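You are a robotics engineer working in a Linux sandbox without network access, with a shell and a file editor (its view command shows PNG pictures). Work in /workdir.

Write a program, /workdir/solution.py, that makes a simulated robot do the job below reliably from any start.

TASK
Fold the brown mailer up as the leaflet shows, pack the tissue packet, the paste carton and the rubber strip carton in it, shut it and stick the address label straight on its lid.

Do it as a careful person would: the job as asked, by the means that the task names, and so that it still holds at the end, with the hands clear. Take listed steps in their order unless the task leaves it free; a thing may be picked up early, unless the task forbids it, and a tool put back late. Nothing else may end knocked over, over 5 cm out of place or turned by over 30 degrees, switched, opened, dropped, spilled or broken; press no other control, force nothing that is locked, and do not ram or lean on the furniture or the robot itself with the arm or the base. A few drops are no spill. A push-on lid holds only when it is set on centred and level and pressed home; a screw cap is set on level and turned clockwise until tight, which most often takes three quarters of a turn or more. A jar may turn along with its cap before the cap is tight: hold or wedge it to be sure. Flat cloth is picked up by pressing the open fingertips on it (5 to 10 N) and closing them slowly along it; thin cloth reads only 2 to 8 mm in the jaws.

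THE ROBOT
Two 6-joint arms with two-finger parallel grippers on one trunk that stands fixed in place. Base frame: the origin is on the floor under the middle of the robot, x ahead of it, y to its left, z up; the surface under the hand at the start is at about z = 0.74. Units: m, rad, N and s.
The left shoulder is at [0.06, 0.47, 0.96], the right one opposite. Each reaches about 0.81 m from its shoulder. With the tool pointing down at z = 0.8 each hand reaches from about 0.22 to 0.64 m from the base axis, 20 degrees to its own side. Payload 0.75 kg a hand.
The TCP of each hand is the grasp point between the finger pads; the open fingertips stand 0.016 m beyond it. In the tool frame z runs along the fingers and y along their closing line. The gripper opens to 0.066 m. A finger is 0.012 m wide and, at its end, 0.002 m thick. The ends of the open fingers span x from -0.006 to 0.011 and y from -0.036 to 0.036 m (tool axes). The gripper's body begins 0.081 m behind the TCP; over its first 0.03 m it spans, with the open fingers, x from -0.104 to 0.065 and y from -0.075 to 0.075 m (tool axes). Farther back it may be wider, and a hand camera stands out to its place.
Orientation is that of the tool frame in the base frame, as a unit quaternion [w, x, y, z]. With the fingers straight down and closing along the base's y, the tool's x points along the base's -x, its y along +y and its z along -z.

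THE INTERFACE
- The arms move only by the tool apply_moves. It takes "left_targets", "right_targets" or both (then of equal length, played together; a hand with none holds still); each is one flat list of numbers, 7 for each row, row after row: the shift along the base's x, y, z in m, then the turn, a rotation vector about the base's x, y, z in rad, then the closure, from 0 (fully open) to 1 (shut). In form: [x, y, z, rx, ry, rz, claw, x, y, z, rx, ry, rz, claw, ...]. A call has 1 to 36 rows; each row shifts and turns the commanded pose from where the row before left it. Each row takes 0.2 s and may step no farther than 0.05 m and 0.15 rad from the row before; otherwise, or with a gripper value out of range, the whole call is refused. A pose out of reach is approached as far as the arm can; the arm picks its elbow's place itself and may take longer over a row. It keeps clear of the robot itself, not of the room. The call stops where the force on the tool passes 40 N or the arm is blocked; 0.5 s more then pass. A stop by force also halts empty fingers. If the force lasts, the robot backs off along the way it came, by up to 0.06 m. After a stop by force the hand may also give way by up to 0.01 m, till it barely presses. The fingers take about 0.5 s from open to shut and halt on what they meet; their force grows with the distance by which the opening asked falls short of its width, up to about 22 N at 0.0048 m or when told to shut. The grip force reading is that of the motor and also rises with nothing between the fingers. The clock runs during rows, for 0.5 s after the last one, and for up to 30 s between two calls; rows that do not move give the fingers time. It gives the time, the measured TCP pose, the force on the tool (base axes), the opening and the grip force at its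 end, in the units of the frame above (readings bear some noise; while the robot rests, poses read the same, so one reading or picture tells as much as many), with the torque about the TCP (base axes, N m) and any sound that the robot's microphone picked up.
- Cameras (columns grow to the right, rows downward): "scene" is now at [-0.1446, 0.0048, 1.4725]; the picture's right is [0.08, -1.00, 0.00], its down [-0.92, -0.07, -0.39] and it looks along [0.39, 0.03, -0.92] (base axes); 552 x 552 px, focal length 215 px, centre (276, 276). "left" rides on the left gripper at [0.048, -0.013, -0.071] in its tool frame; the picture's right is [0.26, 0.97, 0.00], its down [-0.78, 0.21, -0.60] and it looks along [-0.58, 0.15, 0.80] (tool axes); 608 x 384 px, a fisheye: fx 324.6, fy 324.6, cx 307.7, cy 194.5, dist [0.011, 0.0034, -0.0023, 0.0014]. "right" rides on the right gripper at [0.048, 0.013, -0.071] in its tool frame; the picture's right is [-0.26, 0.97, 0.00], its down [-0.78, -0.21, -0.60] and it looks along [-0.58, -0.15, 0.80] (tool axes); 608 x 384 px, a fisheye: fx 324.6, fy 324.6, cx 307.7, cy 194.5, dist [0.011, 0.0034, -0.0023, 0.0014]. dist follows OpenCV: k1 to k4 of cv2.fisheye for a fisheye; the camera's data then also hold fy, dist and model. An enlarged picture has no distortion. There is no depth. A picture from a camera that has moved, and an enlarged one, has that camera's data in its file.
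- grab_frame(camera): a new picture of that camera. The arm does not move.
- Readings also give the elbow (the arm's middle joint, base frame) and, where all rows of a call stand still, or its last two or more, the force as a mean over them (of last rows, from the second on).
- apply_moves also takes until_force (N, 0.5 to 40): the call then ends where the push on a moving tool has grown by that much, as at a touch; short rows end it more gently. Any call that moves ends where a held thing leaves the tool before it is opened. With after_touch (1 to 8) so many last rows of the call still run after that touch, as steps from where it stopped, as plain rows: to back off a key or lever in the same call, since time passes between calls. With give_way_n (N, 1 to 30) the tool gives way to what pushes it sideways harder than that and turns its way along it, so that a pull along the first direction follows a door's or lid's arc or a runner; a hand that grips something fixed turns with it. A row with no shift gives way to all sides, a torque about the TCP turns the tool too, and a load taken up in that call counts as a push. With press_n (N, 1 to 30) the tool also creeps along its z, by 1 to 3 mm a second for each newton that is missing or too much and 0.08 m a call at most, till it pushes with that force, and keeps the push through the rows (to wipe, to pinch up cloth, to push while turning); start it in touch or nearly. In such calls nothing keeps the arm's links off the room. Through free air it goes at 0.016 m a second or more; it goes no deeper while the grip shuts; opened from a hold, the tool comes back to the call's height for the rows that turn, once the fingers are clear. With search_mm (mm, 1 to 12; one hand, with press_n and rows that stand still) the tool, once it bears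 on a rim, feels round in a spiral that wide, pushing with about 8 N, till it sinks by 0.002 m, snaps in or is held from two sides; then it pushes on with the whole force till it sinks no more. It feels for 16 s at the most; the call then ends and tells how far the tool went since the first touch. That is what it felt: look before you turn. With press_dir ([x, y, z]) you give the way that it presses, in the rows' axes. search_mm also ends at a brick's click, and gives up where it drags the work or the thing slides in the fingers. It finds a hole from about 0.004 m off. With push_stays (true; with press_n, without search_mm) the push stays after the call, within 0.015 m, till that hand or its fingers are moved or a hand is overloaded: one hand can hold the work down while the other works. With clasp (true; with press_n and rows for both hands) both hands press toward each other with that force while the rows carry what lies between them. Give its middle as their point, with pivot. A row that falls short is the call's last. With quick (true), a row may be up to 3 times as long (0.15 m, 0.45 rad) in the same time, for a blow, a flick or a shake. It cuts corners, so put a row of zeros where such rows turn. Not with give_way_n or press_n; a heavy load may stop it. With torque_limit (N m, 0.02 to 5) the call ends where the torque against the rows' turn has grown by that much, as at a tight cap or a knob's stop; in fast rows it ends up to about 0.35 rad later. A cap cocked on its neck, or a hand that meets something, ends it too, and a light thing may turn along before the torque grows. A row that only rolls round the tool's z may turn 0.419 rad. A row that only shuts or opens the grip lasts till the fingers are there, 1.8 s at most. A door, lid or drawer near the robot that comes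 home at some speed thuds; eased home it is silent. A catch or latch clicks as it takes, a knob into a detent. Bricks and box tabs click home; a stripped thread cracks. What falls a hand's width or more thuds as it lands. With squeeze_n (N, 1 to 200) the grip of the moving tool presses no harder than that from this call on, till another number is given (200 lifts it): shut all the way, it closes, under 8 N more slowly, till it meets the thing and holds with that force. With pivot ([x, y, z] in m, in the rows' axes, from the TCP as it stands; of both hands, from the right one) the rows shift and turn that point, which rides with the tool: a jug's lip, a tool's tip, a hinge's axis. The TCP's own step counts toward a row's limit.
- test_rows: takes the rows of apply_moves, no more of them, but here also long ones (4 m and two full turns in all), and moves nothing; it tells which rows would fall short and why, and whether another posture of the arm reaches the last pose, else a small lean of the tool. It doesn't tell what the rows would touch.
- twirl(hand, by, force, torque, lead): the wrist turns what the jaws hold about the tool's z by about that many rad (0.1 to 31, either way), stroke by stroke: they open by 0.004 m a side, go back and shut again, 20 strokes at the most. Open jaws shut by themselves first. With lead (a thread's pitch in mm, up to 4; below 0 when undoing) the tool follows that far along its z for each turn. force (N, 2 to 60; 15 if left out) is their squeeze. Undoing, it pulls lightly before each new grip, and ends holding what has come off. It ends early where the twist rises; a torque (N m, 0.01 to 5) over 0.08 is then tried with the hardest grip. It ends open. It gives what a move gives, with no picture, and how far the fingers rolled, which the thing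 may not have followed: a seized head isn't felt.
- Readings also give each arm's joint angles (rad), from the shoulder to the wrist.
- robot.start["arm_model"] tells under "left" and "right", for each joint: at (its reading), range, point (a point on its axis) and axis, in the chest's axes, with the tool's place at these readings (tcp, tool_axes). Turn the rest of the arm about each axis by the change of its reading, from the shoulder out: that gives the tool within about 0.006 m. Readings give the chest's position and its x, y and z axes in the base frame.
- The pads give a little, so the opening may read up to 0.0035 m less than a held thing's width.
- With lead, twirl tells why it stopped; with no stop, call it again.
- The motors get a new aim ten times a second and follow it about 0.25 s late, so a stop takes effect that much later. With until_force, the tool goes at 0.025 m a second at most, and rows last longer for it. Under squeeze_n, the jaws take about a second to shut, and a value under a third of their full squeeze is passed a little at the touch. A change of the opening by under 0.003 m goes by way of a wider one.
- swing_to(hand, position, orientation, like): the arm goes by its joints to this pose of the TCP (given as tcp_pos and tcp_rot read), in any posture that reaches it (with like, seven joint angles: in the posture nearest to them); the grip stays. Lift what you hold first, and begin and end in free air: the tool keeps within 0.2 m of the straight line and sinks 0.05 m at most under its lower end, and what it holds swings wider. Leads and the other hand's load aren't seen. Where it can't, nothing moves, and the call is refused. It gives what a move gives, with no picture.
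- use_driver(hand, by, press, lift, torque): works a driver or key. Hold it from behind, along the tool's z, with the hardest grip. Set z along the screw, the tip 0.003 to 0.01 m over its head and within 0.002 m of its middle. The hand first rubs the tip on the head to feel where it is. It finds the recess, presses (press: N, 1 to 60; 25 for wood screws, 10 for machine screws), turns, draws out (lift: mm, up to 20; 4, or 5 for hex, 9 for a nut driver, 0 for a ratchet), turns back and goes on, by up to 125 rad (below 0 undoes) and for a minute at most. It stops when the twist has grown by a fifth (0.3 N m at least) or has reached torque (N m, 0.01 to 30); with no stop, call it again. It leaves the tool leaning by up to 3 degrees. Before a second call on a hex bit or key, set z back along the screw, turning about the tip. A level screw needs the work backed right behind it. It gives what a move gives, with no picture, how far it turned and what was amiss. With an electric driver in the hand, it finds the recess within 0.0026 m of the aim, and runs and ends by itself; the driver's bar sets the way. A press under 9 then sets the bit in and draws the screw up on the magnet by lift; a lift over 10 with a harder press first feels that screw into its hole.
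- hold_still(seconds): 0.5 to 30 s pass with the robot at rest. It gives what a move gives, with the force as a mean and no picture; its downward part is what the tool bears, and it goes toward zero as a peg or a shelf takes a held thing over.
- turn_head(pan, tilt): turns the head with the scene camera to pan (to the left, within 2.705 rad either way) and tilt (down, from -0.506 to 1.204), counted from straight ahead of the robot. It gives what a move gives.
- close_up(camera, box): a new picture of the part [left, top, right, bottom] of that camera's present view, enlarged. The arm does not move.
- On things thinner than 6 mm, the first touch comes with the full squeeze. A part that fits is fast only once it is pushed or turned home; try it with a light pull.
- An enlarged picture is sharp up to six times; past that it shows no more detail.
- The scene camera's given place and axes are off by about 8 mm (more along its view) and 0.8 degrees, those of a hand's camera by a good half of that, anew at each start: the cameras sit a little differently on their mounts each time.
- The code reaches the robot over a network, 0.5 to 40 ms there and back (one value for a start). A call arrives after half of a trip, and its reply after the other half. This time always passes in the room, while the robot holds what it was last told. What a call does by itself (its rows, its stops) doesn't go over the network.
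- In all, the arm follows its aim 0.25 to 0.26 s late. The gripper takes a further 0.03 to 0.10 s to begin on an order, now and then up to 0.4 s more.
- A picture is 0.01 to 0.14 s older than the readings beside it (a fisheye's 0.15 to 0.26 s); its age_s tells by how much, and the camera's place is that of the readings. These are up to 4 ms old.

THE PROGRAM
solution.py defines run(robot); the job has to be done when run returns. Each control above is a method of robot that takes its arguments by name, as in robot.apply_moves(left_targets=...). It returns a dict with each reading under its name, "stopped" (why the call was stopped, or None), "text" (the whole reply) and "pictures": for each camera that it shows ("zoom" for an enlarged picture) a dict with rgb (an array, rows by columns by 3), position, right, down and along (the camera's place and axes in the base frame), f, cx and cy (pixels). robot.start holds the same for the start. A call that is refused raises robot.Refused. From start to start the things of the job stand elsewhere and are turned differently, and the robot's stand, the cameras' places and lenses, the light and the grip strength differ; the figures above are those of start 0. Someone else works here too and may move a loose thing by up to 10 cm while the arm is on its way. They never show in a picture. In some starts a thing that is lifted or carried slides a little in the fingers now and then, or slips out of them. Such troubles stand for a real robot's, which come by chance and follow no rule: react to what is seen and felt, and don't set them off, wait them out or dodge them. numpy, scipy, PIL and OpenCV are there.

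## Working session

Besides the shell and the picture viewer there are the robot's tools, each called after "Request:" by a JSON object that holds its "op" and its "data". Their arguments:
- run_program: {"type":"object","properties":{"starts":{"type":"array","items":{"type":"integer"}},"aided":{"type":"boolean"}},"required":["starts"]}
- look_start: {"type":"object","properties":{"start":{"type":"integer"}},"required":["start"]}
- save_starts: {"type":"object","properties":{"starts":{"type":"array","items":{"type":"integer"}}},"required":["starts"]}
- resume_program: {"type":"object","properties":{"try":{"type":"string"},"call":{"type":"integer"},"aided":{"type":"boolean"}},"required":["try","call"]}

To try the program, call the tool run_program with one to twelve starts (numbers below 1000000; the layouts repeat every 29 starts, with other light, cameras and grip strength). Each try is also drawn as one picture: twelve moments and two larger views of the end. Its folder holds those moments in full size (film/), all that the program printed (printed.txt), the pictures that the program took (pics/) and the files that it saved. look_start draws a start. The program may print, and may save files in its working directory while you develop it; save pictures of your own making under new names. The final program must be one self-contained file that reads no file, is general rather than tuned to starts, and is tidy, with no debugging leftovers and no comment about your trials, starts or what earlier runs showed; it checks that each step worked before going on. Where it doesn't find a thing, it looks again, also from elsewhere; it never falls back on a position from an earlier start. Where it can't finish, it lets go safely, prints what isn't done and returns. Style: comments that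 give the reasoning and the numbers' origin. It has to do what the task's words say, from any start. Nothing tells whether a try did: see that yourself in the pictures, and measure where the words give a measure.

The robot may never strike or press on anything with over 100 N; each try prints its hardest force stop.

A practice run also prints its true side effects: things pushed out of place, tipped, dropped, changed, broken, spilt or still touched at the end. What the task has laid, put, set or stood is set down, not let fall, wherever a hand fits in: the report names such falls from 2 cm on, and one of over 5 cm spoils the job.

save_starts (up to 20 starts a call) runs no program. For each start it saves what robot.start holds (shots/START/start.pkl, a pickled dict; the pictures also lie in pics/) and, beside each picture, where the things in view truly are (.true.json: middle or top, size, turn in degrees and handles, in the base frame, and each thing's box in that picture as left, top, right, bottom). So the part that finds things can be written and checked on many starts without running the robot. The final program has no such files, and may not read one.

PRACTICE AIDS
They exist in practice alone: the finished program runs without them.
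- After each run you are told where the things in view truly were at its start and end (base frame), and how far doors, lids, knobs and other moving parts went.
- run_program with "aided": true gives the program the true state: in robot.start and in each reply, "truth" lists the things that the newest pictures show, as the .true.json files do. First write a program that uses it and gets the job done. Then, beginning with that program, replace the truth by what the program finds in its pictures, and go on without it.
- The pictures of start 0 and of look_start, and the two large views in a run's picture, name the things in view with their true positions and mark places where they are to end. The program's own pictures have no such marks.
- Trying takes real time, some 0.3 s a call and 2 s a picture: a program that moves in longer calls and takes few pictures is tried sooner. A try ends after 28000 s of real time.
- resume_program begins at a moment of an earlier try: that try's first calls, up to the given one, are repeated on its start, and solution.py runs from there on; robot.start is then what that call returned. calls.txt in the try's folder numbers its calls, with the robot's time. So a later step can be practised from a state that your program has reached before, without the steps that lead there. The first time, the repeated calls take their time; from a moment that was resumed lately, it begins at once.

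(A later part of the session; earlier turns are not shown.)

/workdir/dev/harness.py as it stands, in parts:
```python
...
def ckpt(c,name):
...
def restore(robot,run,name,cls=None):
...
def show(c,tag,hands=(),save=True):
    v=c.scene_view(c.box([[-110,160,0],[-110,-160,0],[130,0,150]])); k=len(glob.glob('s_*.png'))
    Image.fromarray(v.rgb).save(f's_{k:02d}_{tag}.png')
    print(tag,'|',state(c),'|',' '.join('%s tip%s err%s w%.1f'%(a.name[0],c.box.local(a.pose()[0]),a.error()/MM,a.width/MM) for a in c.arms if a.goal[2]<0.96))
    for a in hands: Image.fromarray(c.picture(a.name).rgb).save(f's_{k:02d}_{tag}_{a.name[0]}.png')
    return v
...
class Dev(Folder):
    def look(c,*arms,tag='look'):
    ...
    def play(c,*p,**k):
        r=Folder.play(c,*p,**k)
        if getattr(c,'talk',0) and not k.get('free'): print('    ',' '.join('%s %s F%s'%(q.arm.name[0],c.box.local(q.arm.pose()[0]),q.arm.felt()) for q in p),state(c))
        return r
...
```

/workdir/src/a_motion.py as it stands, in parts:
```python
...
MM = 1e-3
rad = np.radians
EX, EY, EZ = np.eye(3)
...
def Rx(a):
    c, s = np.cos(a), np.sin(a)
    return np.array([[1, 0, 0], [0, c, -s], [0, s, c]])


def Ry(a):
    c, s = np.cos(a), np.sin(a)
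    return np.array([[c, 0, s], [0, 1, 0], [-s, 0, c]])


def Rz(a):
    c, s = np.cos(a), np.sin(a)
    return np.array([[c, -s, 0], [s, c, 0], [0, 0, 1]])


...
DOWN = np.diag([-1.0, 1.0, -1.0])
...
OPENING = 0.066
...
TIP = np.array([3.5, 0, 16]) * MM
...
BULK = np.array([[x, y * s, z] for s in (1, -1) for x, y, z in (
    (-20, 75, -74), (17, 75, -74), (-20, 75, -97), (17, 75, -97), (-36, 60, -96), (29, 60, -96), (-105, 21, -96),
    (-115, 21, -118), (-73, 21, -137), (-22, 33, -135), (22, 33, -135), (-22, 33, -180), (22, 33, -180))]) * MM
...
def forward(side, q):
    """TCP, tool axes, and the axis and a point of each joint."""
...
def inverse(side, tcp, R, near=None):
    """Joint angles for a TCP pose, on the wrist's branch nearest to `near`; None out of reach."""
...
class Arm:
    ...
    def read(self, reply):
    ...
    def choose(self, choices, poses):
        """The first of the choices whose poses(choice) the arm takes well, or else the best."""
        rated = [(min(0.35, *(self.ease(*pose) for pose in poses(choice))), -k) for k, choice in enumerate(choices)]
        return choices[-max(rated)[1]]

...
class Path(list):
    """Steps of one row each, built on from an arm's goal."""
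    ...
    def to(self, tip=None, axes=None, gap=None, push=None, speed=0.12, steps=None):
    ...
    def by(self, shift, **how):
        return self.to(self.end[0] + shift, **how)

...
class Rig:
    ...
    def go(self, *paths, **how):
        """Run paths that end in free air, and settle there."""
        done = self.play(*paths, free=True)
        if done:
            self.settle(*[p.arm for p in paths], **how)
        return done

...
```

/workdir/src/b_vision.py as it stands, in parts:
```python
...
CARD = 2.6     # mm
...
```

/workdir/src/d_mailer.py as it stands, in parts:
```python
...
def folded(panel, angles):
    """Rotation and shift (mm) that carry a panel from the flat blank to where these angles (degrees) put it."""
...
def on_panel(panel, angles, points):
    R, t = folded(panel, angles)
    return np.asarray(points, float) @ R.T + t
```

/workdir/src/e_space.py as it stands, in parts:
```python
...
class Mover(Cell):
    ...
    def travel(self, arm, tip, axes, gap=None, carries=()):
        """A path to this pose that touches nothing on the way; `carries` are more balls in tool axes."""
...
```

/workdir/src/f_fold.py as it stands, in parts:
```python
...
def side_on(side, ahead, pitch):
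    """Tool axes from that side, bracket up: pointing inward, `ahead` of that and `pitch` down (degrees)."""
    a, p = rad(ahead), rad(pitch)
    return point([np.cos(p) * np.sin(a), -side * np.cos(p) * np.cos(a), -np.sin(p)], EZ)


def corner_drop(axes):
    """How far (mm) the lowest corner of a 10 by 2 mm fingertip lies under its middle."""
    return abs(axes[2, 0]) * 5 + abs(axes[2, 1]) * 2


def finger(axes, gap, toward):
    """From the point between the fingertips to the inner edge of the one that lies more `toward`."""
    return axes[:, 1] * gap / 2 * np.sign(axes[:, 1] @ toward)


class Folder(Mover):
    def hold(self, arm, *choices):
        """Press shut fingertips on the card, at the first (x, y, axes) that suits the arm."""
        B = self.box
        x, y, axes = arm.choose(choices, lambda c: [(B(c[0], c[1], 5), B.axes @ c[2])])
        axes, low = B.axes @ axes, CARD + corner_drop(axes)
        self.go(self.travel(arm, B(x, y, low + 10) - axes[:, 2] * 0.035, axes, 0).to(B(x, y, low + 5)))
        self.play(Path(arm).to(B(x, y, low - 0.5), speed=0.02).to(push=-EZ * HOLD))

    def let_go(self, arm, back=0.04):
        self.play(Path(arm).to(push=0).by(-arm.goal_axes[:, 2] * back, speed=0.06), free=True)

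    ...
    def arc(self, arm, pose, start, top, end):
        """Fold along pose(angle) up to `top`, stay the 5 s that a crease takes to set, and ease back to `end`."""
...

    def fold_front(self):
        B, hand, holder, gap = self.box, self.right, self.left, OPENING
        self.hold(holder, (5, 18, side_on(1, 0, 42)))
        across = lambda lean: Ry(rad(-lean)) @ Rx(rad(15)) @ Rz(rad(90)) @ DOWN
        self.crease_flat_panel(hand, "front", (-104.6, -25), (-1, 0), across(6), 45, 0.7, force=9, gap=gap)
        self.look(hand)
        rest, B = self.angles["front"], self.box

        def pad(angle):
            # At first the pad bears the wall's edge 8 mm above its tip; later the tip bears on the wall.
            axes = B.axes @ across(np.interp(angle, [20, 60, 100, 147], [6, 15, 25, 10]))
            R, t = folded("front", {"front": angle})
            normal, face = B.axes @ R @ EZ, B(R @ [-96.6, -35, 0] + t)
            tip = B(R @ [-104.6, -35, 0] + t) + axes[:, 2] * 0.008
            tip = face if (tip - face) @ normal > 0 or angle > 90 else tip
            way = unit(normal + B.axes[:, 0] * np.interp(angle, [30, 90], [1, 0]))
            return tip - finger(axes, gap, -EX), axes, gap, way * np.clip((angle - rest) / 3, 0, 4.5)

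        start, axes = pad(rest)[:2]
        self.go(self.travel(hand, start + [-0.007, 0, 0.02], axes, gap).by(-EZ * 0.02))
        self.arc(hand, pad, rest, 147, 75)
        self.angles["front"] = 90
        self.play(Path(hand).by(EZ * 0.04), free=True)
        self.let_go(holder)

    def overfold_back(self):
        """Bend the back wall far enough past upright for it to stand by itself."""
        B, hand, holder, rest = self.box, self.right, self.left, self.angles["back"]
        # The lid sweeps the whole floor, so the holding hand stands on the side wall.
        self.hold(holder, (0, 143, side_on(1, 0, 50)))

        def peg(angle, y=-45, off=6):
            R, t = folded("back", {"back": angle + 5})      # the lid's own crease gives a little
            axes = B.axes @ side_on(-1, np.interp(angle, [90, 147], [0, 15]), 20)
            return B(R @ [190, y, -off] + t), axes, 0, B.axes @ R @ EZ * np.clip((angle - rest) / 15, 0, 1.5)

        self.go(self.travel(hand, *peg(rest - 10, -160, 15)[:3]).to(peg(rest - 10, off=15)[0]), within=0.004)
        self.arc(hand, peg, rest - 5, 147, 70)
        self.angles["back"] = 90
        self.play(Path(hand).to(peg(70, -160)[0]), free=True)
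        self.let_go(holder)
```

```bash
cd /workdir; cat dev/harness.py dev/e6.py dev/chk.py; cat /tmp/p1.py; cat build.sh last.sh
```

```text
"""Dev only: call counting, checkpoints for resume_program, truth printing."""
import pickle, glob, os, time
from PIL import Image
np.set_printoptions(precision=1, suppress=True, linewidth=200)
class Counted:
    def __init__(s, robot, n=0):
        s._r=robot; s.n=n; s.start=robot.start; s.Refused=robot.Refused; s.truth={}; s.t=0; s.strict=True; s.note(robot.start)
    def note(s,r):
        for t in r.get('truth',[]) or []: s.truth[t['name']]=dict(t,n=s.n)
        s.t=r.get('t',s.t)
    def __getattr__(s,k):
        f=getattr(s._r,k)
        def g(**kw):
            r=f(**kw); s.n+=1; s.note(r)
            if r.get('stopped'):
                print('   STOP call',s.n,r['stopped'][:110])
                if s.strict: raise SystemExit
            if k=='apply_moves' and ('short' in r['text'] or 'reach' in r['text']): print('   TEXT',s.n,[l for l in r['text'].split('\n') if 'short' in l or 'reach' in l][0][:200]); s.strict and exit()
            return r
        return g
def ckpt(c,name):
    c.take(c.robot.hold_still(seconds=0.5))
    rb=c.robot; c.robot=None
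    pickle.dump((rb.n,{k:(v if not isinstance(v,(Arm,tuple)) or k=='head' else None) for k,v in c.__dict__.items() if k not in('left','right','arms')},c.left.__dict__,c.right.__dict__),open(f'ck_{name}.pkl','wb')) if False else None
    import io
    class P(pickle.Pickler):
        def reducer_override(s,o):
            if isinstance(o,type) and globals().get(o.__name__) is o and o.__module__==Arm.__module__: return eval,("__import__('builtins')._G[%r]"%o.__name__,)
            return NotImplemented
    with open(f'ck_{name}.pkl','wb') as f: P(f).dump((rb.n,c))
    c.robot=rb; print(f'CKPT {name} call {rb.n} t={rb.t}')
def restore(robot,run,name,cls=None):
    import builtins; builtins._G=globals()
    n,c=pickle.load(open(glob.glob(f'/workdir/runs/{run}*/ck_{name}.pkl')[0],'rb'))
    if cls: c.__class__=cls
    if not hasattr(c,'angles'): c.angles={}
    c.robot=Counted(robot,n); c.take(robot.start)
    for a in c.arms:
        if not hasattr(a,'push'): a.push=np.zeros(3); a.loaded_q=a.goal_q.copy()
    return c
SHORT={'front wall':'F','back wall':'B','lid':'Lid','tuck flap':'Tk','left front ear':'lfe','right front ear':'rfe','left back ear':'lbe','right back ear':'rbe','left outer wall':'lo','left wall top':'lt','left inner wall':'li','right outer wall':'ro','right wall top':'rt','right inner wall':'ri','left lid wing':'lw','right lid wing':'rw'}
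def state(c):
    T=c.robot.truth; out=[]
    for k,v in SHORT.items():
        t=T.get('brown mailer '+k)
        if t and t['n']>=c.robot.n-1 and abs(t['now'])>0.5: out.append(f"{v}={t['now']:.0f}")
    m=T.get('brown mailer')
    if m: out.append('box%s yaw%.0f tilt%s'%(c.blank.local(np.array(m['centre'])).round(0),m['yaw']+90,m['tilt']))
    return ' '.join(out)
def show(c,tag,hands=(),save=True):
    v=c.scene_view(c.box([[-110,160,0],[-110,-160,0],[130,0,150]])); k=len(glob.glob('s_*.png'))
    Image.fromarray(v.rgb).save(f's_{k:02d}_{tag}.png')
    print(tag,'|',state(c),'|',' '.join('%s tip%s err%s w%.1f'%(a.name[0],c.box.local(a.pose()[0]),a.error()/MM,a.width/MM) for a in c.arms if a.goal[2]<0.96))
    for a in hands: Image.fromarray(c.picture(a.name).rgb).save(f's_{k:02d}_{tag}_{a.name[0]}.png')
    return v
def sync_truth(c):
    c.picture('scene'); m=c.robot.truth['brown mailer']; c.box=Frame(*(np.array(m['centre'][:2])+c.truth_off),rad(m['yaw']+90))
def lean(a,out,ahead=0,roll=0):
    return Rx(rad(-out*a.side))@Ry(rad(ahead))@Rz(rad(roll*a.side))@DOWN
def ang(c,k):
    t=c.robot.truth.get('brown mailer '+{v:n for n,v in SHORT.items()}[k])
    return t['now'] if t and t['n']>=c.robot.n-1 else np.nan
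def Fest(a): return a.felt()
def zoom(c,a,p,tag,half=32):
    v=View(c.robot.grab_frame(camera=a.name)['pictures'][a.name]) if not hasattr(c,'_hv') else c._hv
    c._hv=v; v.place,v.axes=camera_pose(a,a.q+a.offset); at=np.clip(v.project(np.asarray(p)),half,v.size-half)
    z=c.picture(a.name,[*(at-half),*(at+half)]); Image.fromarray(z.rgb).save(f"s_{len(glob.glob('s_*.png')):02d}_{tag}.png")
def tsync(c):
    c.picture('scene'); m=c.robot.truth['brown mailer']
    if not hasattr(c,'truth_off'): c.truth_off=np.array([0.003,-0.005])
    c.box=Frame(*(np.array(m['centre'][:2])+c.truth_off),rad(m['yaw']+90)); return c.box

LONG={'front':'F','back':'B','lid':'Lid','tuck':'Tk',**{f'{n} {k}':n[0]+v for n in('left','right') for k,v in(('front ear','fe'),('back ear','be'),('outer','o'),('top','t'),('inner','i'),('wing','w'))}}
class Dev(Folder):
    def look(c,*arms,tag='look'):
        c.park(*arms); c.picture('scene'); m=c.robot.truth['brown mailer']
        if not hasattr(c,'truth_off'): c.truth_off=c.blank.origin[:2]-np.array(getattr(c,'truth0',[0.341,-0.026]))
        c.box=Frame(*(np.array(m['centre'][:2])+c.truth_off),rad(m['yaw']+90))
        if not hasattr(c,'angles'): c.angles={}
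        for k,v in LONG.items():
            if ang(c,v)==ang(c,v): c.angles[k]=ang(c,v)
        print(tag,state(c))
        if m['tilt']>5: raise SystemExit
    def play(c,*p,**k):
        r=Folder.play(c,*p,**k)
        if getattr(c,'talk',0) and not k.get('free'): print('    ',' '.join('%s %s F%s'%(q.arm.name[0],c.box.local(q.arm.pose()[0]),q.arm.felt()) for q in p),state(c))
        return r
    def route(c,arm,*k):
        t0=time.process_time(); w=Folder.route(c,arm,*k)
        if len(w)>2 and getattr(c,'talk',0): print('    route',arm.name,len(w),'%.1fs'%(time.process_time()-t0))
        return w
def run(robot):
    c=restore(robot,'041','pushed',Dev); L,R=c.left,c.right
    c.talk=1
    c.fold_front(); c.look(tag='front'); show(c,'front'); ckpt(c,'front')
    c.overfold_back(); c.look(tag='back'); show(c,'back'); ckpt(c,'back')
import sys,glob
exec(''.join(open(f).read() for f in sorted(glob.glob('/workdir/src/*.py')))+open('/workdir/dev/harness.py').read()+open('/workdir/dev/geo.py').read())
class A_: 
    def __init__(s,side): s.side=side
aL,aR=A_(1),A_(-1)
def reach(side,tip,ax,bx,by):
    q=inverse(side,np.array([bx,by,749])*MM+np.asarray(tip)*MM-ax@TIP,ax)
    return None if q is None else q.round(2)
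LAY=[(244,14),(282,-14),(289,-71),(298,25),(341,-78),(340,85),(398,-25),(391,-117),(395,35),(389,76)]
LAY2=[(max(x,365),y) for x,y in LAY[1:2]+LAY[4:]]
def table(name,side,tip,ax,lay=LAY):
    o=[]
    for bx,by in lay:
        q=reach(side,tip,ax,bx,by); o.append('   --------  ' if q is None else '%4.1f/%4.1f/%4.1f'%(q[3],q[4],q[5])+('!' if q[2]<0.45 else ' '))
    print('%-14s'%name,''.join(o))
exec(open('/workdir/dev/chk.py').read())
def pose(f,side_lean,y,lean=6,follow=0.7):
    ax=Ry(rad(follow*f-lean))@Rx(rad(side_lean))@Rz(rad(90))@DOWN
    e=on_panel('front',{'front':f},[-104.6,y,0.5]); return e-finger(ax,66,-EX),ax
def pad(f,sl,y):
    ax=Ry(rad(-np.interp(f,[20,60,100,147],[6,15,25,10])))@Rx(rad(sl))@Rz(rad(90))@DOWN
    return on_panel('front',{'front':f},[-96.6,y,0])-finger(ax,66,-EX),ax
for name,H,sl,y in(('old',hand_at(1,(5,18,5),side_on(1,0,42),0),15,-25),('a',hand_at(1,(10,30,5),side_on(1,0,42),0),30,-25),('b',hand_at(1,(10,40,5),side_on(1,0,45),0),25,-25),('c',hand_at(1,(10,40,5),side_on(1,-15,45),0),25,-30)):
    print(name,near(H,box_at({'B':38}),5))
    for f in(0,20,45):
        t,ax=pose(f,sl,y); W=hand_at(-1,t,ax,66); print('  ',f,near(W,H,20),'|',near(W,box_at({'B':38,'F':f}),3))
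    for f in(60,100,147):
        t,ax=pad(f,sl,y-10); W=hand_at(-1,t,ax,66); print('  ',f,near(W,H,20),'|',near(W,box_at({'B':38,'F':f}),3),'|',near(H,box_at({'B':38,'F':f}),3))
#!/bin/bash
# ./build.sh [dev script]  -> solution.py
cd /workdir
if [ -n "$1" ]; then cat src/*.py dev/harness.py "$1" > solution.py; else cat src/*.py > solution.py; fi
python3 -m py_compile solution.py
#!/bin/bash
# montage of the last run's s_*.png (optional: glob, cols, width)
cd /workdir; rm -f my/a.png; R=${R:-$(ls -d runs/* | tail -1)}; python3 mont.py my/a.png ${2:-4} ${3:-350} $(eval ls $R/s_${1:-*}.png)
```

```bash
cd /workdir; cat src/b_vision.py src/c_calib.py dev/geo.py
```

```text
# ---------------------------------------------------------------- pictures

class View:
    """A picture with its camera's place and axes (columns: right, down, along)."""

    def __init__(self, data):
        self.rgb = np.asarray(data["rgb"])
        self.place = np.array(data["position"], float)
        self.axes = Rotation.from_matrix(np.array([data["right"], data["down"], data["along"]]).T).as_matrix()
        self.f = np.array([data["f"], data.get("fy", data["f"])])
        self.centre = np.array([data["cx"], data["cy"]]) - 0.5
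        self.dist = data.get("dist")
        self.size = np.array(self.rgb.shape[1::-1])
        self.smooth = cv2.GaussianBlur(self.rgb.astype(np.float32), (0, 0), 0.7)

    def project(self, points, nudge=None):
        """Pixels of points; `nudge` shifts and turns the camera first."""
        place, axes = self.place, self.axes
        if nudge is not None:
            place, axes = place + nudge[:3], turn(nudge[3:6]) @ axes
        P = (points - place) @ axes
        if self.dist is None:
            scale = 1 / np.maximum(P[..., 2], 1e-3)
        else:
            r = np.maximum(np.hypot(P[..., 0], P[..., 1]), 1e-9)
            angle = np.arctan2(r, P[..., 2])
            scale = angle * np.polyval([*self.dist[::-1], 1], angle**2) / r
        return P[..., :2] * scale[..., None] * self.f + self.centre

    def shift(self, nudge):
        self.place, self.axes = self.place + nudge[:3], turn(nudge[3:6]) @ self.axes

    def holds(self, pixels):
        return np.all((pixels > 1) & (pixels < self.size - 2), axis=-1)

    def colours(self, pixels):
        at = [pixels[..., 1], pixels[..., 0]]
        return np.stack([map_coordinates(self.smooth[..., c], at, order=1, mode="nearest") for c in range(3)], -1)

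    def find_edges(self, points, along, inner, reach, strength):
        """Seek each model edge point up to `reach` pixels across its edge.

        `inner` holds points on the thing's side of the edge. strength(far in, in, out, far out)
        rates a place by the colours beside it. Gives: found, pixel, outward normal.
        """
        at = self.project(points)
        tangent = self.project(points + along * 1e-4) - at
        normal = tangent[:, ::-1] * [1, -1] / np.maximum(np.linalg.norm(tangent, axis=1), 1e-9)[:, None]
        normal *= np.sign(np.sum((at - self.project(inner)) * normal, axis=1))[:, None]
        s = np.arange(-reach - 2.5, reach + 2.6, 0.5)
        line = at[:, None] + normal[:, None] * s[:, None]
        c = self.colours(line)
        score = strength(c[:, :-10], c[:, 4:-6], c[:, 6:-4], c[:, 10:]) * self.holds(line[:, 5:-5])
        k = np.clip(score.argmax(1), 1, score.shape[1] - 2)
        a, b, d = (score[np.arange(len(k)), k + j] for j in (-1, 0, 1))
        peak = s[5:-5][k] + 0.5 * np.clip(0.5 * (a - d) / np.minimum(a - 2 * b + d, -1e-6), -1, 1)
        return b > 6, at + normal * peak[:, None], normal


def redness(c):
    """About 0.12 on card and on the wooden table, -0.15 on the green mat, under any of the lights."""
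    return (c[..., 0] - c[..., 1]) / (c[..., 0] + c[..., 1] + 30)


def card_on_mat(far_in, inside, outside, far_out):
    return (inside[..., 0] - outside[..., 0]) * (redness(far_in) > 0.04) * (redness(far_out) < -0.04)


def dark_on_light(far_in, inside, outside, far_out):
    return (outside.max(-1) - inside.max(-1)) * (far_in.max(-1) < 0.6 * far_out.max(-1)) * (far_out.max(-1) > 90)


def robust_fit(residuals, spread, scale, start=None, pull=None):
    """Gauss-Newton with outliers damped beyond `scale` and a prior of this spread about `pull`.

    Gives the unknowns, the residuals, and the information matrix of the data alone.
    """
    spread = np.asarray(spread, float)
    x = np.zeros(len(spread)) if start is None else np.array(start, float)
    pull = np.zeros(len(spread)) if pull is None else pull
    for _ in range(4):
        r = residuals(x)
        J = np.column_stack([(residuals(x + d) - r) / 1e-6 for d in np.eye(len(x)) * 1e-6])
        JW = J.T / (1 + (r / scale) ** 2)
        x = x - np.linalg.solve(JW @ J + np.diag(spread**-2), JW @ r + (x - pull) / spread**2)
    return x, residuals(x), JW @ J


def fit_camera(view, points, along, inner, strength, reaches, spread):
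    """Move the view's camera until the model's edges lie on the picture's.

    Gives the number of edge points that agree within a pixel, and the information matrix.
    """
    moved = np.zeros(6)
    for reach in reaches:
        found, at, normal = view.find_edges(points, along, inner, reach, strength)
        if found.sum() < 12:
            return 0, None
        across = lambda x: np.sum((view.project(points[found], x) - at[found]) * normal[found], axis=1)
        x, r, information = robust_fit(across, spread, max(0.7, reach / 4), pull=-moved)
        view.shift(x)
        moved += x
    return int(np.sum(abs(r) < 1)), information


# ---------------------------------------------------------------- the flat blank

MAT_Z = 0.749
CARD = 2.6     # mm
# Left half of the blank's outline in mm from the floor panel's middle, measured in rectified
# pictures, in pieces that run with the card on their right. The last two are the slot's sides.
OUTLINE = [
    [(-102.9, 90), (-102, 108), (-87.3, 133.1), (-54.2, 133.1)],
    [(-48.8, 128), (-48.8, 151)],
    [(-44.8, 153), (-41.8, 213.7), (-10, 213.7)],
    [(10, 213.7), (41.8, 213.7), (44.8, 153)],
    [(48.8, 151), (48.8, 128)],
    [(54.2, 133.1), (87.3, 133.1), (102, 108), (102.9, 90)],
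    [(110, 92), (115.5, 103), (122, 110.9), (131, 119.3), (147.2, 130.7), (173.2, 130.7), (190.3, 82)],
    [(197, 77.4), (226, 77.4)],
    [(-11, 84.3), (11, 84.3)],
    [(11, 88.9), (-11, 88.9)]]


class Frame:
    """A frame that lies on the mat; its own coordinates are in mm, z up from the mat."""

    def __init__(self, x, y, yaw=0.0):
        self.origin, self.yaw, self.axes = np.array([x, y, MAT_Z]), yaw, Rz(yaw)

    def __call__(self, *xyz):
        local = np.asarray(xyz[0] if len(xyz) == 1 else xyz, float)
        return self.origin + local @ self.axes.T * MM

    def local(self, points):
        return (points - self.origin) @ self.axes / MM


def outline_edges(frame):
    """Points every 3 mm on the flat blank's upper edge, their tangents, and points just inside."""
    rows = []
    for piece in OUTLINE:
        for a, b in zip(np.array(piece), np.array(piece[1:])):
            length, t = np.linalg.norm(b - a), unit(b - a)
            for s in np.linspace(2.5, length - 2.5, max(1, int((length - 4) / 3))):
                p = a + t * s
                rows.append([[*p, CARD], [*(p + t), CARD], [p[0] + t[1], p[1] - t[0], CARD]])
    rows = frame(np.concatenate([rows, np.array(rows) * [1, -1, 1]]))
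    return rows[:, 0], (rows[:, 1] - rows[:, 0]) / MM, rows[:, 2]


def outline_match(view, frame, margin, nudges):
    """For each nudge of the camera, how much card lies inside the outline and mat outside it."""
    points, _, inner = (v[::3] for v in outline_edges(frame))
    red = redness(view.smooth)
    kind = (red > 0.04) * 1.0 - (red < -0.04)
    scores = []
    for nudge in nudges:
        total = 0
        for sign in (1, -1):
            at = view.project(points + (inner - points) * margin * sign, nudge)
            at = at[view.holds(at)].round().astype(int)
            total += sign * kind[at[:, 1], at[:, 0]].sum()
        scores.append(total)
    return np.array(scores)


def finger_edges(gap):
    """Points on the outlines of both fingers as their camera sees them, in tool axes.

    The tip's corners and the edges' slopes were triangulated from pictures at several openings.
    """
    rows = []
    for s in (1, -1):
        y = gap / 2
        for start, way, lengths in (((8.4 * MM, y, 16 * MM), (-1, 0, 0), np.linspace(1.5, 8.3, 8)),
                                    ((-1.4 * MM, y, 16 * MM), (-0.356, 0.098, -1), np.linspace(2, 35, 16)),
                                    ((8.4 * MM, y + 2 * MM, 16 * MM), (0.203, 0.429, -1), np.linspace(2, 30, 16))):
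            for length in lengths * MM:
                rows.append(np.array([start + np.array(way) * length, unit(way), (2 * MM, y + 4 * MM, -5 * MM)]) * [1, s, 1])
    return tuple(np.array(rows).transpose(1, 0, 2))


# ---------------------------------------------------------------- calibration

def nominal_mount(side):
    """The hand camera's given place and axes in the tool frame."""
    axes = [[0.2562 * side, 0.9666, 0], [-0.776, 0.2054 * side, -0.5964], [-0.5765, 0.1531 * side, 0.8027]]
    return np.array([48.2, -12.75 * side, -71.4]) * MM, Rotation.from_matrix(np.array(axes).T).as_matrix()


def camera_pose(arm, q):
    tcp, R = forward(arm.side, q)[:2]
    return tcp + R @ arm.mount[0], R @ arm.mount[1]


class Cell(Rig):
    """The robot with its cameras and joints calibrated against the blank."""

    def __init__(self, robot):
        super().__init__(robot)
        self.head = None       # the scene camera's calibrated place and axes
        self.head_view = None
        self.blank = None      # where the blank lay at first
        self.box = None        # where the mailer's floor is now

    def hand_view(self, arm, box=None):
        view = self.picture(arm.name)
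        view.place, view.axes = camera_pose(arm, arm.q + arm.offset)
        return view

    def scene_view(self, points):
        """An enlarged picture from the head that takes in these points."""
        at = self.head_view.project(np.asarray(points))
        half = np.clip(np.ptp(at, axis=0).max() / 2 + 2, 46, 275)     # 46: sixfold, the sharpest
        middle = np.clip((at.min(0) + at.max(0)) / 2, half, self.head_view.size - half)
        view = self.picture("scene", [*(middle - half), *(middle + half)])
        if self.head is not None:
            view.place, view.axes = self.head
        return view

    def aside(self, *arms):
        """Hands up and out to their own sides, where they hide nothing from the head."""
        paths = []
        for arm in arms or self.arms:
            path = Path(arm)
            path.by(EZ * max(0.0, 0.9 - arm.goal[2]))
            paths.append(path.to([0.27, 0.43 * arm.side, 0.97], Rx(rad(-15 * arm.side)) @ DOWN, speed=0.16))
        self.play(*paths, free=True)

    def find_blank(self):
        """The blank's place as the uncalibrated head camera has it."""
        self.take(self.robot.turn_head(pan=0.0, tilt=0.95))
        self.head_view = self.picture("scene")
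        frame = Frame(0.33, 0)
        for reach_x, reach_y, step, margin in ((0.2, 0.25, 0.008, 8), (0.012, 0.012, 0.002, 3)):
            view = self.scene_view([frame(-110 - reach_x / MM, 220 + reach_y / MM, 0),
                                    frame(255 + reach_x / MM, -220 - reach_y / MM, 0),
                                    frame(-110 - reach_x / MM, -220 - reach_y / MM, 0)])
            shifts = np.array([[x, y, 0, 0, 0, 0] for x in np.arange(-reach_x, reach_x, step)
                               for y in np.arange(-reach_y, reach_y, step)])
            best = shifts[outline_match(view, frame, margin, shifts).argmax()]
            frame = Frame(*(frame.origin - best[:3])[:2])
        place, axes = view.place, view.axes
        agree, _ = fit_camera(view, *outline_edges(frame), card_on_mat, (16, 10, 6, 3, 2),
                              [0.03, 0.03, 0.008, 0.015, 0.015, 0.2])
        if agree < 90:
            raise Failed("the flat mailer wasn't found")
        # Carry the fitted blank back into the frame of the camera's given pose.
        back = axes @ view.axes.T
        origin = place + back @ (frame.origin - view.place)
        self.blank = Frame(origin[0], origin[1], np.arctan2(back[1, 0], back[0, 0]))

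    def calibrate_mount(self, arm):
        """Find the hand camera's place on the hand from the outline of its open fingers."""
        view = self.picture(arm.name)
        view.place, view.axes = nominal_mount(arm.side)
        agree, _ = fit_camera(view, *finger_edges(arm.width), dark_on_light, (45, 35, 25, 15, 8, 4, 3),
                              [0.015] * 3 + [0.012] * 3)
        if agree >= 55:
            arm.mount = view.place, view.axes
        return agree >= 55

    def sight_blank(self, arm, first):
        """Joint readings, the hand camera's pose as the blank's outline gives it, and its certainty."""
        view = self.hand_view(arm)
        if first:
            # The wrist's roll may be read 6 degrees off: search before fitting.
            tcp, R = forward(arm.side, arm.q + arm.offset)[:2]
            nudges = np.array([[*(tcp + turn(R[:, 2] * a) @ (view.place - tcp) - view.place + [x, y, 0]), *(R[:, 2] * a)]
                               for a in np.arange(-0.16, 0.17, 0.04) for x in np.arange(-0.035, 0.036, 0.007)
                               for y in np.arange(-0.035, 0.036, 0.007)])
            view.shift(nudges[outline_match(view, self.blank, 6, nudges).argmax()])
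        agree, information = fit_camera(view, *outline_edges(self.blank), card_on_mat, (24, 16, 10, 6, 3, 3),
                                        [0.03] * 3 + [0.1] * 3)
        return (arm.q.copy(), view.place, view.axes, information) if agree >= 70 else None

    def solve_offsets(self, sights):
        """Joint offsets of both arms and the blank's true place that best explain the sights."""
        blank, terms = self.blank, []
        for k, arm in enumerate(self.arms):
            for q, place, axes, information in sights[arm.name]:
                # The picture's own doubt (0.4 px), and some 1.5 to 3 mrad of play in each joint.
                _, _, ax, at = forward(arm.side, q)
                J = np.r_[np.cross(ax, place - at).T, ax.T] * [0.001, 0.001, 0.001, 0.003, 0.003, 0.003]
                doubt = 0.16 * np.linalg.inv(information + np.eye(6)) + J @ J.T
                terms.append((k, arm, q, place, axes, np.linalg.cholesky(np.linalg.inv(doubt)).T))

        def misfit(x):
            out = []
            for k, arm, q, place, axes, weight in terms:
                p, R = camera_pose(arm, q + x[6 * k:6 * k + 6])
                seen = blank.origin + [x[12], x[13], 0] + Rz(x[14]) @ (place - blank.origin)
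                out.append(weight @ np.r_[seen - p, rotvec(Rz(x[14]) @ axes @ R.T)])
            return np.concatenate(out)

        x, r, _ = robust_fit(misfit, [0.01, 0.02, 0.02, 0.04, 0.04, 0.08] * 2 + [0.015, 0.015, 0.02], 3)
        return x, r

    def calibrate(self):
        """Look at the blank from working postures, and learn the arms' and cameras' errors from it."""
        self.aside()
        self.find_blank()
        sights = {arm.name: [] for arm in self.arms}
        # Tip (x, y, z in mm, y to the hand's own side), lean outward, lean forward, roll (degrees).
        postures = [(10, 130, 130, 25, 0, 0), (30, 115, 80, 30, 10, 30), (20, 110, 70, 45, 0, -30),
                    (10, 120, 60, 30, -20, 70), (40, 110, 60, 35, 15, -75), (110, 110, 70, 35, -20, 0),
                    (-10, 125, 60, 15, 10, 10), (80, 120, 80, 50, -10, 45)]
        for x, y, z, out, ahead, roll in postures:
            paths = []
            for arm in self.arms:
                tip = self.blank(x, y * arm.side, z)
                for more in range(0, 40, 5):
                    axes = Rx(rad(-(out + more) * arm.side)) @ Ry(rad(ahead)) @ Rz(rad(roll * arm.side)) @ DOWN
                    q = arm.joints(tip, axes)
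                    if q is not None and q[2] > 0.55:
                        paths.append(Path(arm).to(tip, axes, OPENING, speed=0.15))
                        break
            self.play(*paths, free=True)
            for arm in self.arms:
                if arm.mount is None and not self.calibrate_mount(arm):
                    continue
                sight = self.sight_blank(arm, first=not sights[arm.name])
                if sight:
                    sights[arm.name].append(sight)
            if any(sights.values()):
                found, misfit = self.solve_offsets(sights)
                for k, arm in enumerate(self.arms):
                    arm.offset = found[6 * k:6 * k + 6]
                    arm.let_be()
        if min(len(s) for s in sights.values()) < 4:
            raise Failed("the hand cameras couldn't be calibrated on the mailer")
        self.sights, self.misfit = sights, misfit
        self.blank = self.box = Frame(*(self.blank.origin[:2] + found[12:14]), self.blank.yaw + found[14])
        self.aside()
        self.calibrate_head()

    def calibrate_head(self):
        view = self.scene_view(self.blank([[-110, 220, 0], [-110, -220, 0], [255, 0, 0]]))
        shifts = np.array([[x, y, 0, 0, 0, 0] for x in np.arange(-0.04, 0.04, 0.003) for y in np.arange(-0.04, 0.04, 0.003)])
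        view.shift(shifts[outline_match(view, self.blank, 4, shifts).argmax()])
        agree, _ = fit_camera(view, *outline_edges(self.blank), card_on_mat, (16, 10, 6, 3, 2), [0.04] * 3 + [0.06] * 3)
        if agree < 90:
            raise Failed("the head camera couldn't be calibrated on the mailer")
        self.head = self.head_view.place, self.head_view.axes = view.place, view.axes
"""Dev only: clearance checker. Everything in the box frame, mm."""
from scipy.spatial import ConvexHull
def _box(x,y,z): return np.array([[a,b,c] for a in x for b in y for c in z],float)
def hand_parts(side,gap):
    P={}
    sec=[(16,-1.6,8.4,0,2),(-30,-18,17.7,4.5,21),(-38,-21,19.5,5.3,23.6),(-47,-27,26,6.2,25.5),(-55,-27,26,7,26),(-75,-20,17,7,26)]
    for s in(1,-1): P['f+' if s>0 else 'f-']=np.array([[x,s*(y+gap/2),z] for z,x0,x1,y0,y1 in sec for x in(x0,x1) for y in(y0,y1)])
    P['rail']=_box((-20,17),(-75,75),(-74,-97)); P['plate']=_box((-36,29),(-60,60),(-94,-97))
    P['motor']=_box((-38,10),(-21,21),(-86,-132)); P['wrist']=_box((-22,22),(-33,33),(-132,-225))
    P['d405']=np.array([[x,y,z] for x,z in((-105,-96),(-115,-118),(-73,-137),(-62,-115),(-38,-115),(-38,-133)) for y in(-21,21)],float)
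    P['eye']=np.array([[x,y-13*side,z] for x,z in((54,-72),(63,-83),(52,-94),(17,-90),(17,-84),(42,-81)) for y in(-11,11)],float)
    return P
def _pts(V,step=5):
    H=ConvexHull(V); out=[V]
    for t in H.simplices:
        for i,j in((0,1),(1,2),(2,0)):
            a,b=V[t[i]],V[t[j]]; out.append(np.linspace(a,b,int(np.linalg.norm(b-a)/step)+2))
    return np.concatenate(out),H.equations
_HC={}
def hand_at(side,tip,R,gap):
    k=(side,round(gap))
    if k not in _HC: _HC[k]={n:_pts(V) for n,V in hand_parts(side,k[1]).items()}
    o=np.asarray(tip)-R@(TIP/MM); out={}
    for n,(p,E) in _HC[k].items():
        N=E[:,:3]@R.T; out[n]=(p@R.T+o,np.c_[N,E[:,3]-N@o])
    return out
def _panels():
    P={'floor':(None,None,[(-47.5,-93),(47.5,-93),(47.5,93),(-47.5,93)]),
       'F':('floor',((-47.5,0),(0,1)),[(-47.5,-90),(-47.5,90),(-104.6,90),(-104.6,-90)]),
       'B':('floor',((47.5,0),(0,-1)),[(47.5,-90),(47.5,90),(105.6,90),(105.6,-90)]),
       'Lid':('B',((105.6,0),(0,-1)),[(105.6,-82),(105.6,82),(197,82),(197,-82)]),
       'Tk':('Lid',((197,0),(0,-1)),[(197,-77.4),(197,77.4),(228,77.4),(243,70),(250,55),(250,-55),(243,-70),(228,-77.4)])}
    for n,s in(('l',1),('r',-1)):
        m=lambda pts,k=1:[(x*k,y*s) for x,y in pts]; h=lambda y:((0,y*s),(s,0))
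        ear=[(50.5,90),(54.2,133.1),(87.3,133.1),(102,108),(102.9,90)]
        P[n+'fe']=('F',h(90),m(ear,-1)); P[n+'be']=('B',h(90),m(ear))
        P[n+'w']=('Lid',h(82),m([(108,82),(110,92),(115.5,103),(122,110.9),(131,119.3),(147.2,130.7),(173.2,130.7),(190.3,82)]))
        P[n+'o']=('floor',h(93),m([(-48.8,93),(48.8,93),(48.8,151),(-48.8,151)]))
        P[n+'t']=(n+'o',h(151),m([(-47,151),(47,151),(47,158),(-47,158)]))
        P[n+'i']=(n+'t',h(158),m([(-44.8,158),(44.8,158),(41.8,213.7),(-41.8,213.7)]))
    return P
PAN=_panels()
def panel_pose(n,A):
    par,h,_=PAN[n]
    if par is None: return np.eye(3),np.zeros(3)
    R0,t0=panel_pose(par,A); p=np.r_[h[0],1.3]; Rh=turn(np.r_[h[1],0]*rad(A.get(n,0)))
    return R0@Rh,t0+R0@(p-Rh@p)
_PC={n:_pts(np.array([[x,y,z] for x,y in v[2] for z in(0,2.6)]),3) for n,v in PAN.items()}
def box_at(A):
    out={}
    for n,(p,E) in _PC.items():
        R,t=panel_pose(n,A); N=E[:,:3]@R.T; out[n]=(p@R.T+t,np.c_[N,E[:,3]-N@t])
    return out
def room(bx=340,shift=(0,0)):
    s=np.r_[shift,0]
    return {'mat':_pts(_box((-400,400),(-600,600),(-50,0)),999),'feeder':_pts(_box((82,180),(-368,-272),(0,78))-s),'label':_pts(_box((49,95),(-358,-282),(73,76))-s),
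            'platform':_pts(_box((-500,177-bx),(-600,600),(40,145)),10)}
def gap_between(a,b):
    return min((a[0]@b[1][:,:3].T+b[1][:,3]).max(1).min(),(b[0]@a[1][:,:3].T+a[1][:,3]).max(1).min())
def near(A,B,lim=6,skip=()):
    out=[]
    for n,a in A.items():
        for m,b in B.items():
            if (n,m) in skip or np.any(a[0].min(0)-b[0].max(0)>lim) or np.any(b[0].min(0)-a[0].max(0)>lim): continue
            d=gap_between(a,b)
            if d<lim: out.append((round(d),n,m))
    return ' '.join('%s/%s:%d'%(n,m,d) for d,n,m in sorted(out))
```

View /workdir/start0/pics/000_scene.png

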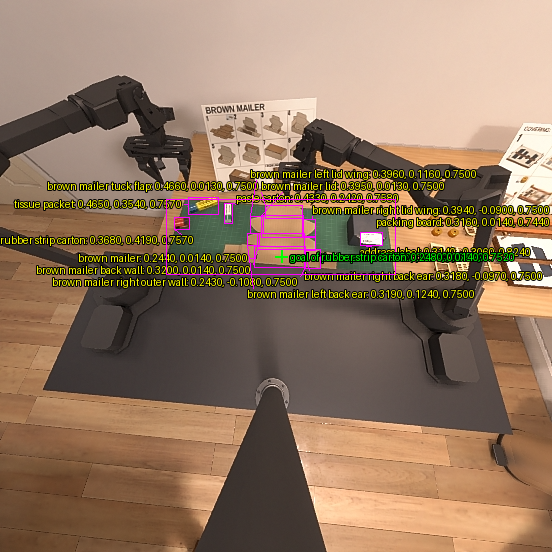

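```bash
cd /workdir; python3 - <<'E'
s=open('src/f_fold.py').read()
a=s.index('    def fold_front(self):'); b=s.index('    def overfold_back(self):')
s=s[:a]+'''    def fold_front(self):
        """Rock the blank back by its lid, slip a fingertip under the front edge, and fold the wall over."""
        B, hand, holder, gap, y = self.box, self.right, self.left, OPENING, -35
        axes = B.axes @ Ry(rad(-28)) @ Rx(rad(22)) @ Rz(rad(90)) @ DOWN
        outer, low = finger(axes, gap, -EX), corner_drop(axes)
        self.go(self.travel(hand, B(-110, y, low + 25) - outer, axes, gap).to(B(-110, y, low + 1.5) - outer))

        def wing(angle):
            return B(on_panel("back", {"back": angle}, [160, 110, CARD + 4]))
        rest = self.angles["back"]
        ahead = holder.choose([0, 15, 30], lambda a: [(wing(rest), side_on(1, a, 45))])
        self.go(self.travel(holder, wing(rest + 12), B.axes @ side_on(1, ahead, 45), 0).to(wing(rest + 4)))
        self.play(Path(holder).to(wing(rest - 7), speed=0.02))
        self.play(Path(hand).to(B(-97.5, y, low + 1.5) - outer, speed=0.03))
        self.play(Path(holder).to(wing(rest + 12), speed=0.02), free=True)
        self.hold(holder, (10, 45, side_on(1, -22, 45)), (10, 60, side_on(1, -12, 42)))

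        def pad(angle):
            # At first the pad bears the wall's edge 11 mm from its tip; later the tip bears on the wall.
            R, t = folded("front", {"front": angle})
            normal, face = B.axes @ R @ EZ, B(R @ [-93.6, y, -2] + t)
            tip = B(R @ [-104.6, y, 0] + t) + B.axes @ [6, 0, -9] * MM
            tip = face if angle > 60 else tip
            way = normal + B.axes[:, 0] * np.interp(angle, [20, 70], [0.8, 0])
            return tip - outer, axes, gap, way * np.clip(angle / 5, 0, 3.5)

        self.arc(hand, pad, 12, 147, 80)
        self.angles["front"] = 90
        self.play(Path(hand).by(-axes[:, 2] * 0.04), free=True)
        self.let_go(holder)

'''+s[b:]
open('src/f_fold.py','w').write(s)
E
cat > dev/e6.py <<'E'
def run(robot):
    c=restore(robot,'041','pushed',Dev); L,R=c.left,c.right
    c.talk=1; print(c.angles)
    c.fold_front(); c.look(tag='front'); show(c,'front'); ckpt(c,'front')
E
./build.sh dev/e6.py
```

```text
(no output)
```

Request:
{"op": "resume_program", "data": {"try": "041_start13", "call": 72, "aided": true}}

```text
start 13: the program ran to its end; ended at 151 s after 1 calls; force stops 0; side effects: none; picture: runs/044_start13/film.png
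truly, at the start (base frame, m): brown mailer middle [0.341, -0.026, 0.75], turned -90.0 degrees; tissue packet middle [0.413, 0.273, 0.757], turned 120.0 degrees; brown mailer inside top [0.345, -0.026, 0.752], turned -90.0 degrees; paste carton middle [0.302, 0.379, 0.758], turned -155.0 degrees; rubber strip carton middle [0.531, 0.151, 0.757], turned -98.0 degrees; address label middle [0.411, -0.346, 0.824], turned -90.0 degrees; brown mailer right outer wall middle [0.34, -0.148, 0.75], turned to 0.0 degrees (shut 90.0, open 0.0); brown mailer right back ear middle [0.415, -0.137, 0.75], turned to 0.0 degrees (shut 90.0, open 0.0); brown mailer right wall top middle [0.339, -0.181, 0.75], turned to -0.0 degrees (shut 90.0, open 0.0); brown mailer right front ear middle [0.265, -0.136, 0.75], turned to -0.0 degrees (shut 90.0, open 0.0); brown mailer back wall middle [0.417, -0.026, 0.75], turned to -0.0 degrees (shut 90.0, open 0.0); brown mailer front wall middle [0.264, -0.025, 0.75], turned to 0.0 degrees (shut 90.0, open 0.0); packing board middle [0.413, -0.026, 0.744], turned -90.0 degrees; brown mailer right inner wall middle [0.339, -0.212, 0.75], turned to -0.0 degrees (shut 90.0, open 0.0); brown mailer left inner wall middle [0.342, 0.16, 0.75], turned to -0.0 degrees (shut 90.0, open 0.0); brown mailer left wall top middle [0.342, 0.129, 0.75], turned to -0.0 degrees (shut 90.0, open 0.0)
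truly, at the end (base frame, m): brown mailer middle [0.372, -0.026, 0.75], turned -89.0 degrees; tissue packet middle [0.413, 0.273, 0.757], turned 120.0 degrees; brown mailer inside top [0.376, -0.026, 0.752], turned -89.0 degrees; paste carton middle [0.302, 0.379, 0.758], turned -155.0 degrees; rubber strip carton middle [0.531, 0.151, 0.757], turned -98.0 degrees; address label middle [0.411, -0.346, 0.824], turned -90.0 degrees; brown mailer front wall middle [0.296, -0.027, 0.751], turned to 0.0 degrees (shut 90.0, open 0.0); brown mailer right front ear middle [0.299, -0.138, 0.751], turned to 0.0 degrees (shut 90.0, open 0.0); brown mailer right outer wall middle [0.374, -0.149, 0.751], turned to 0.0 degrees (shut 90.0, open 0.0); packing board middle [0.413, -0.026, 0.744], turned -90.0 degrees; brown mailer right wall top middle [0.374, -0.181, 0.751], turned to 0.0 degrees (shut 90.0, open 0.0); brown mailer left front ear middle [0.296, 0.083, 0.751], turned to 0.0 degrees (shut 90.0, open 0.0); brown mailer back wall middle [0.443, -0.025, 0.769], turned to 38.4 degrees (shut 90.0, open 0.0); brown mailer right back ear middle [0.443, -0.136, 0.768], turned to 0.2 degrees (shut 90.0, open 0.0); brown mailer right inner wall middle [0.374, -0.213, 0.751], turned to 0.0 degrees (shut 90.0, open 0.0); brown mailer left outer wall middle [0.371, 0.096, 0.751], turned to 0.0 degrees (shut 90.0, open 0.0)
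truly, parts that move: brown mailer right outer wall turns from 90 (shut) to 0 (open) degrees: 0 at the start, 0 to 0 on the way, 0 at the end; brown mailer right back ear turns from 90 (shut) to 0 (open) degrees: 0 at the start, 0 to 0.2 on the way, 0.2 at the end; brown mailer right wall top turns from 90 (shut) to 0 (open) degrees: -0 at the start, -0 to -0 on the way, 0 at the end; brown mailer right front ear turns from 90 (shut) to 0 (open) degrees: -0 at the start, -0 to -0 on the way, 0 at the end; brown mailer back wall turns from 90 (shut) to 0 (open) degrees: -0 at the start, -0 to 38.4 on the way, 38.4 at the end; brown mailer front wall turns from 90 (shut) to 0 (open) degrees: 0 at the start, 0 to 0 on the way, 0 at the end; brown mailer right inner wall turns from 90 (shut) to 0 (open) degrees: -0 at the start, -0 to -0 on the way, 0 at the end; brown mailer left inner wall turns from 90 (shut) to 0 (open) degrees: -0 at the start, -0 to -0 on the way, -0 at the end
{'right wing': 18.0, 'back': 42, 'left inner': -0.0, 'right front ear': 0.0, 'right back ear': 0.2, 'right outer': 0.0, 'right top': 0.0, 'right inner': 0.0, 'left top': 0.0}
   TEXT 73 right hand out of reach, approached as far as the arm can: row 20 (row 20: the arm would meet the robot's body; short by 0.018 m and 0.0 rad)
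```

```bash
cd /workdir; cat > /tmp/p2.py <<'E'
exec(open('/workdir/dev/chk.py').read())
for roll in (90,-90):
  for lean,sl in((28,22),(22,22),(28,10),(22,10),(18,22)):
    ax=Ry(rad(-lean))@Rx(rad(sl))@Rz(rad(roll))@DOWN
    tip=np.array([375-110,-26-35,749+4])*MM-finger(ax,.066,-EX)
    b=tip+(BULK-TIP)@ax.T; low=b[b[:,2]<0.9]; k=low[:,0].argmin()
    q=inverse(-1,tip-ax@TIP,ax)
    print(roll,lean,sl,(low[k]/MM).round(),q.round(2),(forward(-1,q)[3][3]/MM).round())
E
python3 /tmp/p2.py; cat dev/e7.py | head -60
```

```text
90 28 22 [175. -82. 834.] [ 1.2  0.5  2.1 -1.5  0.3  0.9] [ 200. -139.  946.]
90 22 22 [184. -82. 843.] [ 1.1  0.5  2.  -1.   0.2  0.4] [ 220. -139.  952.]
90 28 10 [174. -57. 835.] [ 1.2  0.5  1.9 -0.9  0.5  0.3] [194. -95. 957.]
90 22 10 [183. -57. 844.] [ 1.2  0.5  1.9 -0.6  0.5  0.1] [216. -95. 963.]
90 18 22 [190. -82. 848.] [ 1.1  0.5  2.  -0.5  0.2 -0.1] [ 234. -139.  955.]
-90 28 22 [176. -91. 830.] [ 1.2  0.5  2.1 -1.6  0.2 -2.2] [ 201. -145.  944.]
-90 22 22 [185. -91. 839.] [ 1.1  0.5  2.  -1.1  0.2 -2.7] [ 221. -145.  950.]
-90 28 10 [175. -67. 834.] [ 1.2  0.5  1.9 -0.9  0.5 -2.8] [ 195. -102.  956.]
-90 22 10 [183. -67. 843.] [ 1.2  0.5  1.9 -0.6  0.5 -3. ] [ 216. -102.  962.]
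-90 18 22 [191. -91. 844.] [ 1.1  0.5  2.  -0.5  0.1  3.1] [ 235. -145.  952.]
import re
def run(robot):
    c=restore(robot,'008','cal',Folder); a=c.right; s=-1
    def probe(name,ax,z=0.752,y=-0.05,gap=0.05):
        tcp,R=a.aim; t=np.array([0.36,y,z+0.1])-ax@TIP
        rows=[*(t-tcp),*rotvec(ax@R.T),1-gap/OPENING, 0,0,-0.1,0,0,0,1-gap/OPENING]+[-0.008,0,0,0,0,0,1-gap/OPENING]*32
        r=robot.test_rows(right_targets=[float(v) for v in rows])
        m=re.search(r'row (\d+)',r['text'])
        x=0.36-0.008*(int(m.group(1))-2.5) if m else 0
        H=hand_at(-1,np.array([x,y,z])/MM,ax,gap/MM)
        P=np.concatenate([v[0] for v in H.values()]); 
        lim=[P[(P[:,2]>lo)&(P[:,2]<lo+20),0].min() if ((P[:,2]>lo)&(P[:,2]<lo+20)).any() else 0 for lo in range(750,950,20)]
        print('%-22s xmin %.3f'%(name,x),np.array(lim).astype(int), '' if m and 'body' in r['text'] else r['text'][:150])
    print('z from 750 by 20')
    for lean in(0,15,30): probe(f'railx lean{lean}',Ry(rad(-lean))@Rx(rad(12))@Rz(rad(90))@DOWN)
    probe('railx gap0',Rx(rad(12))@Rz(rad(90))@DOWN,gap=0.0)
    probe('railx gap66',Rx(rad(12))@Rz(rad(90))@DOWN,gap=0.066)
    for p in(55,40,30): probe(f'side p{p}',side_on(s,0,p),gap=0)
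    probe('down',DOWN); probe('down hi',DOWN,z=0.85); probe('down hi2',DOWN,z=0.89); probe('down y-.15',DOWN,y=-0.15);probe('down y+.05',DOWN,y=0.05)
    probe('down t20',leaning(s,0,20)); probe('down t35',leaning(s,0,35)); probe('fork',leaning(s,47))
    probe('side 70/55',side_on(s,70,55),gap=0); probe('side 45/45',side_on(s,45,45),gap=0)
"""Dev only: clearance checker. Everything in the box frame, mm."""
from scipy.spatial import ConvexHull
def _box(x,y,z): return np.array([[a,b,c] for a in x for b in y for c in z],float)
def hand_parts(side,gap):
    P={}
    sec=[(16,-1.6,8.4,0,2),(-30,-18,17.7,4.5,21),(-38,-21,19.5,5.3,23.6),(-47,-27,26,6.2,25.5),(-55,-27,26,7,26),(-75,-20,17,7,26)]
    for s in(1,-1): P['f+' if s>0 else 'f-']=np.array([[x,s*(y+gap/2),z] for z,x0,x1,y0,y1 in sec for x in(x0,x1) for y in(y0,y1)])
    P['rail']=_box((-20,17),(-75,75),(-74,-97)); P['plate']=_box((-36,29),(-60,60),(-94,-97))
    P['motor']=_box((-38,10),(-21,21),(-86,-132)); P['wrist']=_box((-22,22),(-33,33),(-132,-225))
    P['d405']=np.array([[x,y,z] for x,z in((-105,-96),(-115,-118),(-73,-137),(-62,-115),(-38,-115),(-38,-133)) for y in(-21,21)],float)
    P['eye']=np.array([[x,y-13*side,z] for x,z in((54,-72),(63,-83),(52,-94),(17,-90),(17,-84),(42,-81)) for y in(-11,11)],float)
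    return P
def _pts(V,step=5):
    H=ConvexHull(V); out=[V]
    for t in H.simplices:
        for i,j in((0,1),(1,2),(2,0)):
            a,b=V[t[i]],V[t[j]]; out.append(np.linspace(a,b,int(np.linalg.norm(b-a)/step)+2))
    return np.concatenate(out),H.equations
_HC={}
def hand_at(side,tip,R,gap):
    k=(side,round(gap))
    if k not in _HC: _HC[k]={n:_pts(V) for n,V in hand_parts(side,k[1]).items()}
    o=np.asarray(tip)-R@(TIP/MM); out={}
    for n,(p,E) in _HC[k].items():
        N=E[:,:3]@R.T; out[n]=(p@R.T+o,np.c_[N,E[:,3]-N@o])
    return out
def _panels():
    P={'floor':(None,None,[(-47.5,-93),(47.5,-93),(47.5,93),(-47.5,93)]),
       'F':('floor',((-47.5,0),(0,1)),[(-47.5,-90),(-47.5,90),(-104.6,90),(-104.6,-90)]),
       'B':('floor',((47.5,0),(0,-1)),[(47.5,-90),(47.5,90),(105.6,90),(105.6,-90)]),
       'Lid':('B',((105.6,0),(0,-1)),[(105.6,-82),(105.6,82),(197,82),(197,-82)]),
       'Tk':('Lid',((197,0),(0,-1)),[(197,-77.4),(197,77.4),(228,77.4),(243,70),(250,55),(250,-55),(243,-70),(228,-77.4)])}
    for n,s in(('l',1),('r',-1)):
        m=lambda pts,k=1:[(x*k,y*s) for x,y in pts]; h=lambda y:((0,y*s),(s,0))
        ear=[(50.5,90),(54.2,133.1),(87.3,133.1),(102,108),(102.9,90)]
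        P[n+'fe']=('F',h(90),m(ear,-1)); P[n+'be']=('B',h(90),m(ear))
        P[n+'w']=('Lid',h(82),m([(108,82),(110,92),(115.5,103),(122,110.9),(131,119.3),(147.2,130.7),(173.2,130.7),(190.3,82)]))
        P[n+'o']=('floor',h(93),m([(-48.8,93),(48.8,93),(48.8,151),(-48.8,151)]))
        P[n+'t']=(n+'o',h(151),m([(-47,151),(47,151),(47,158),(-47,158)]))
```

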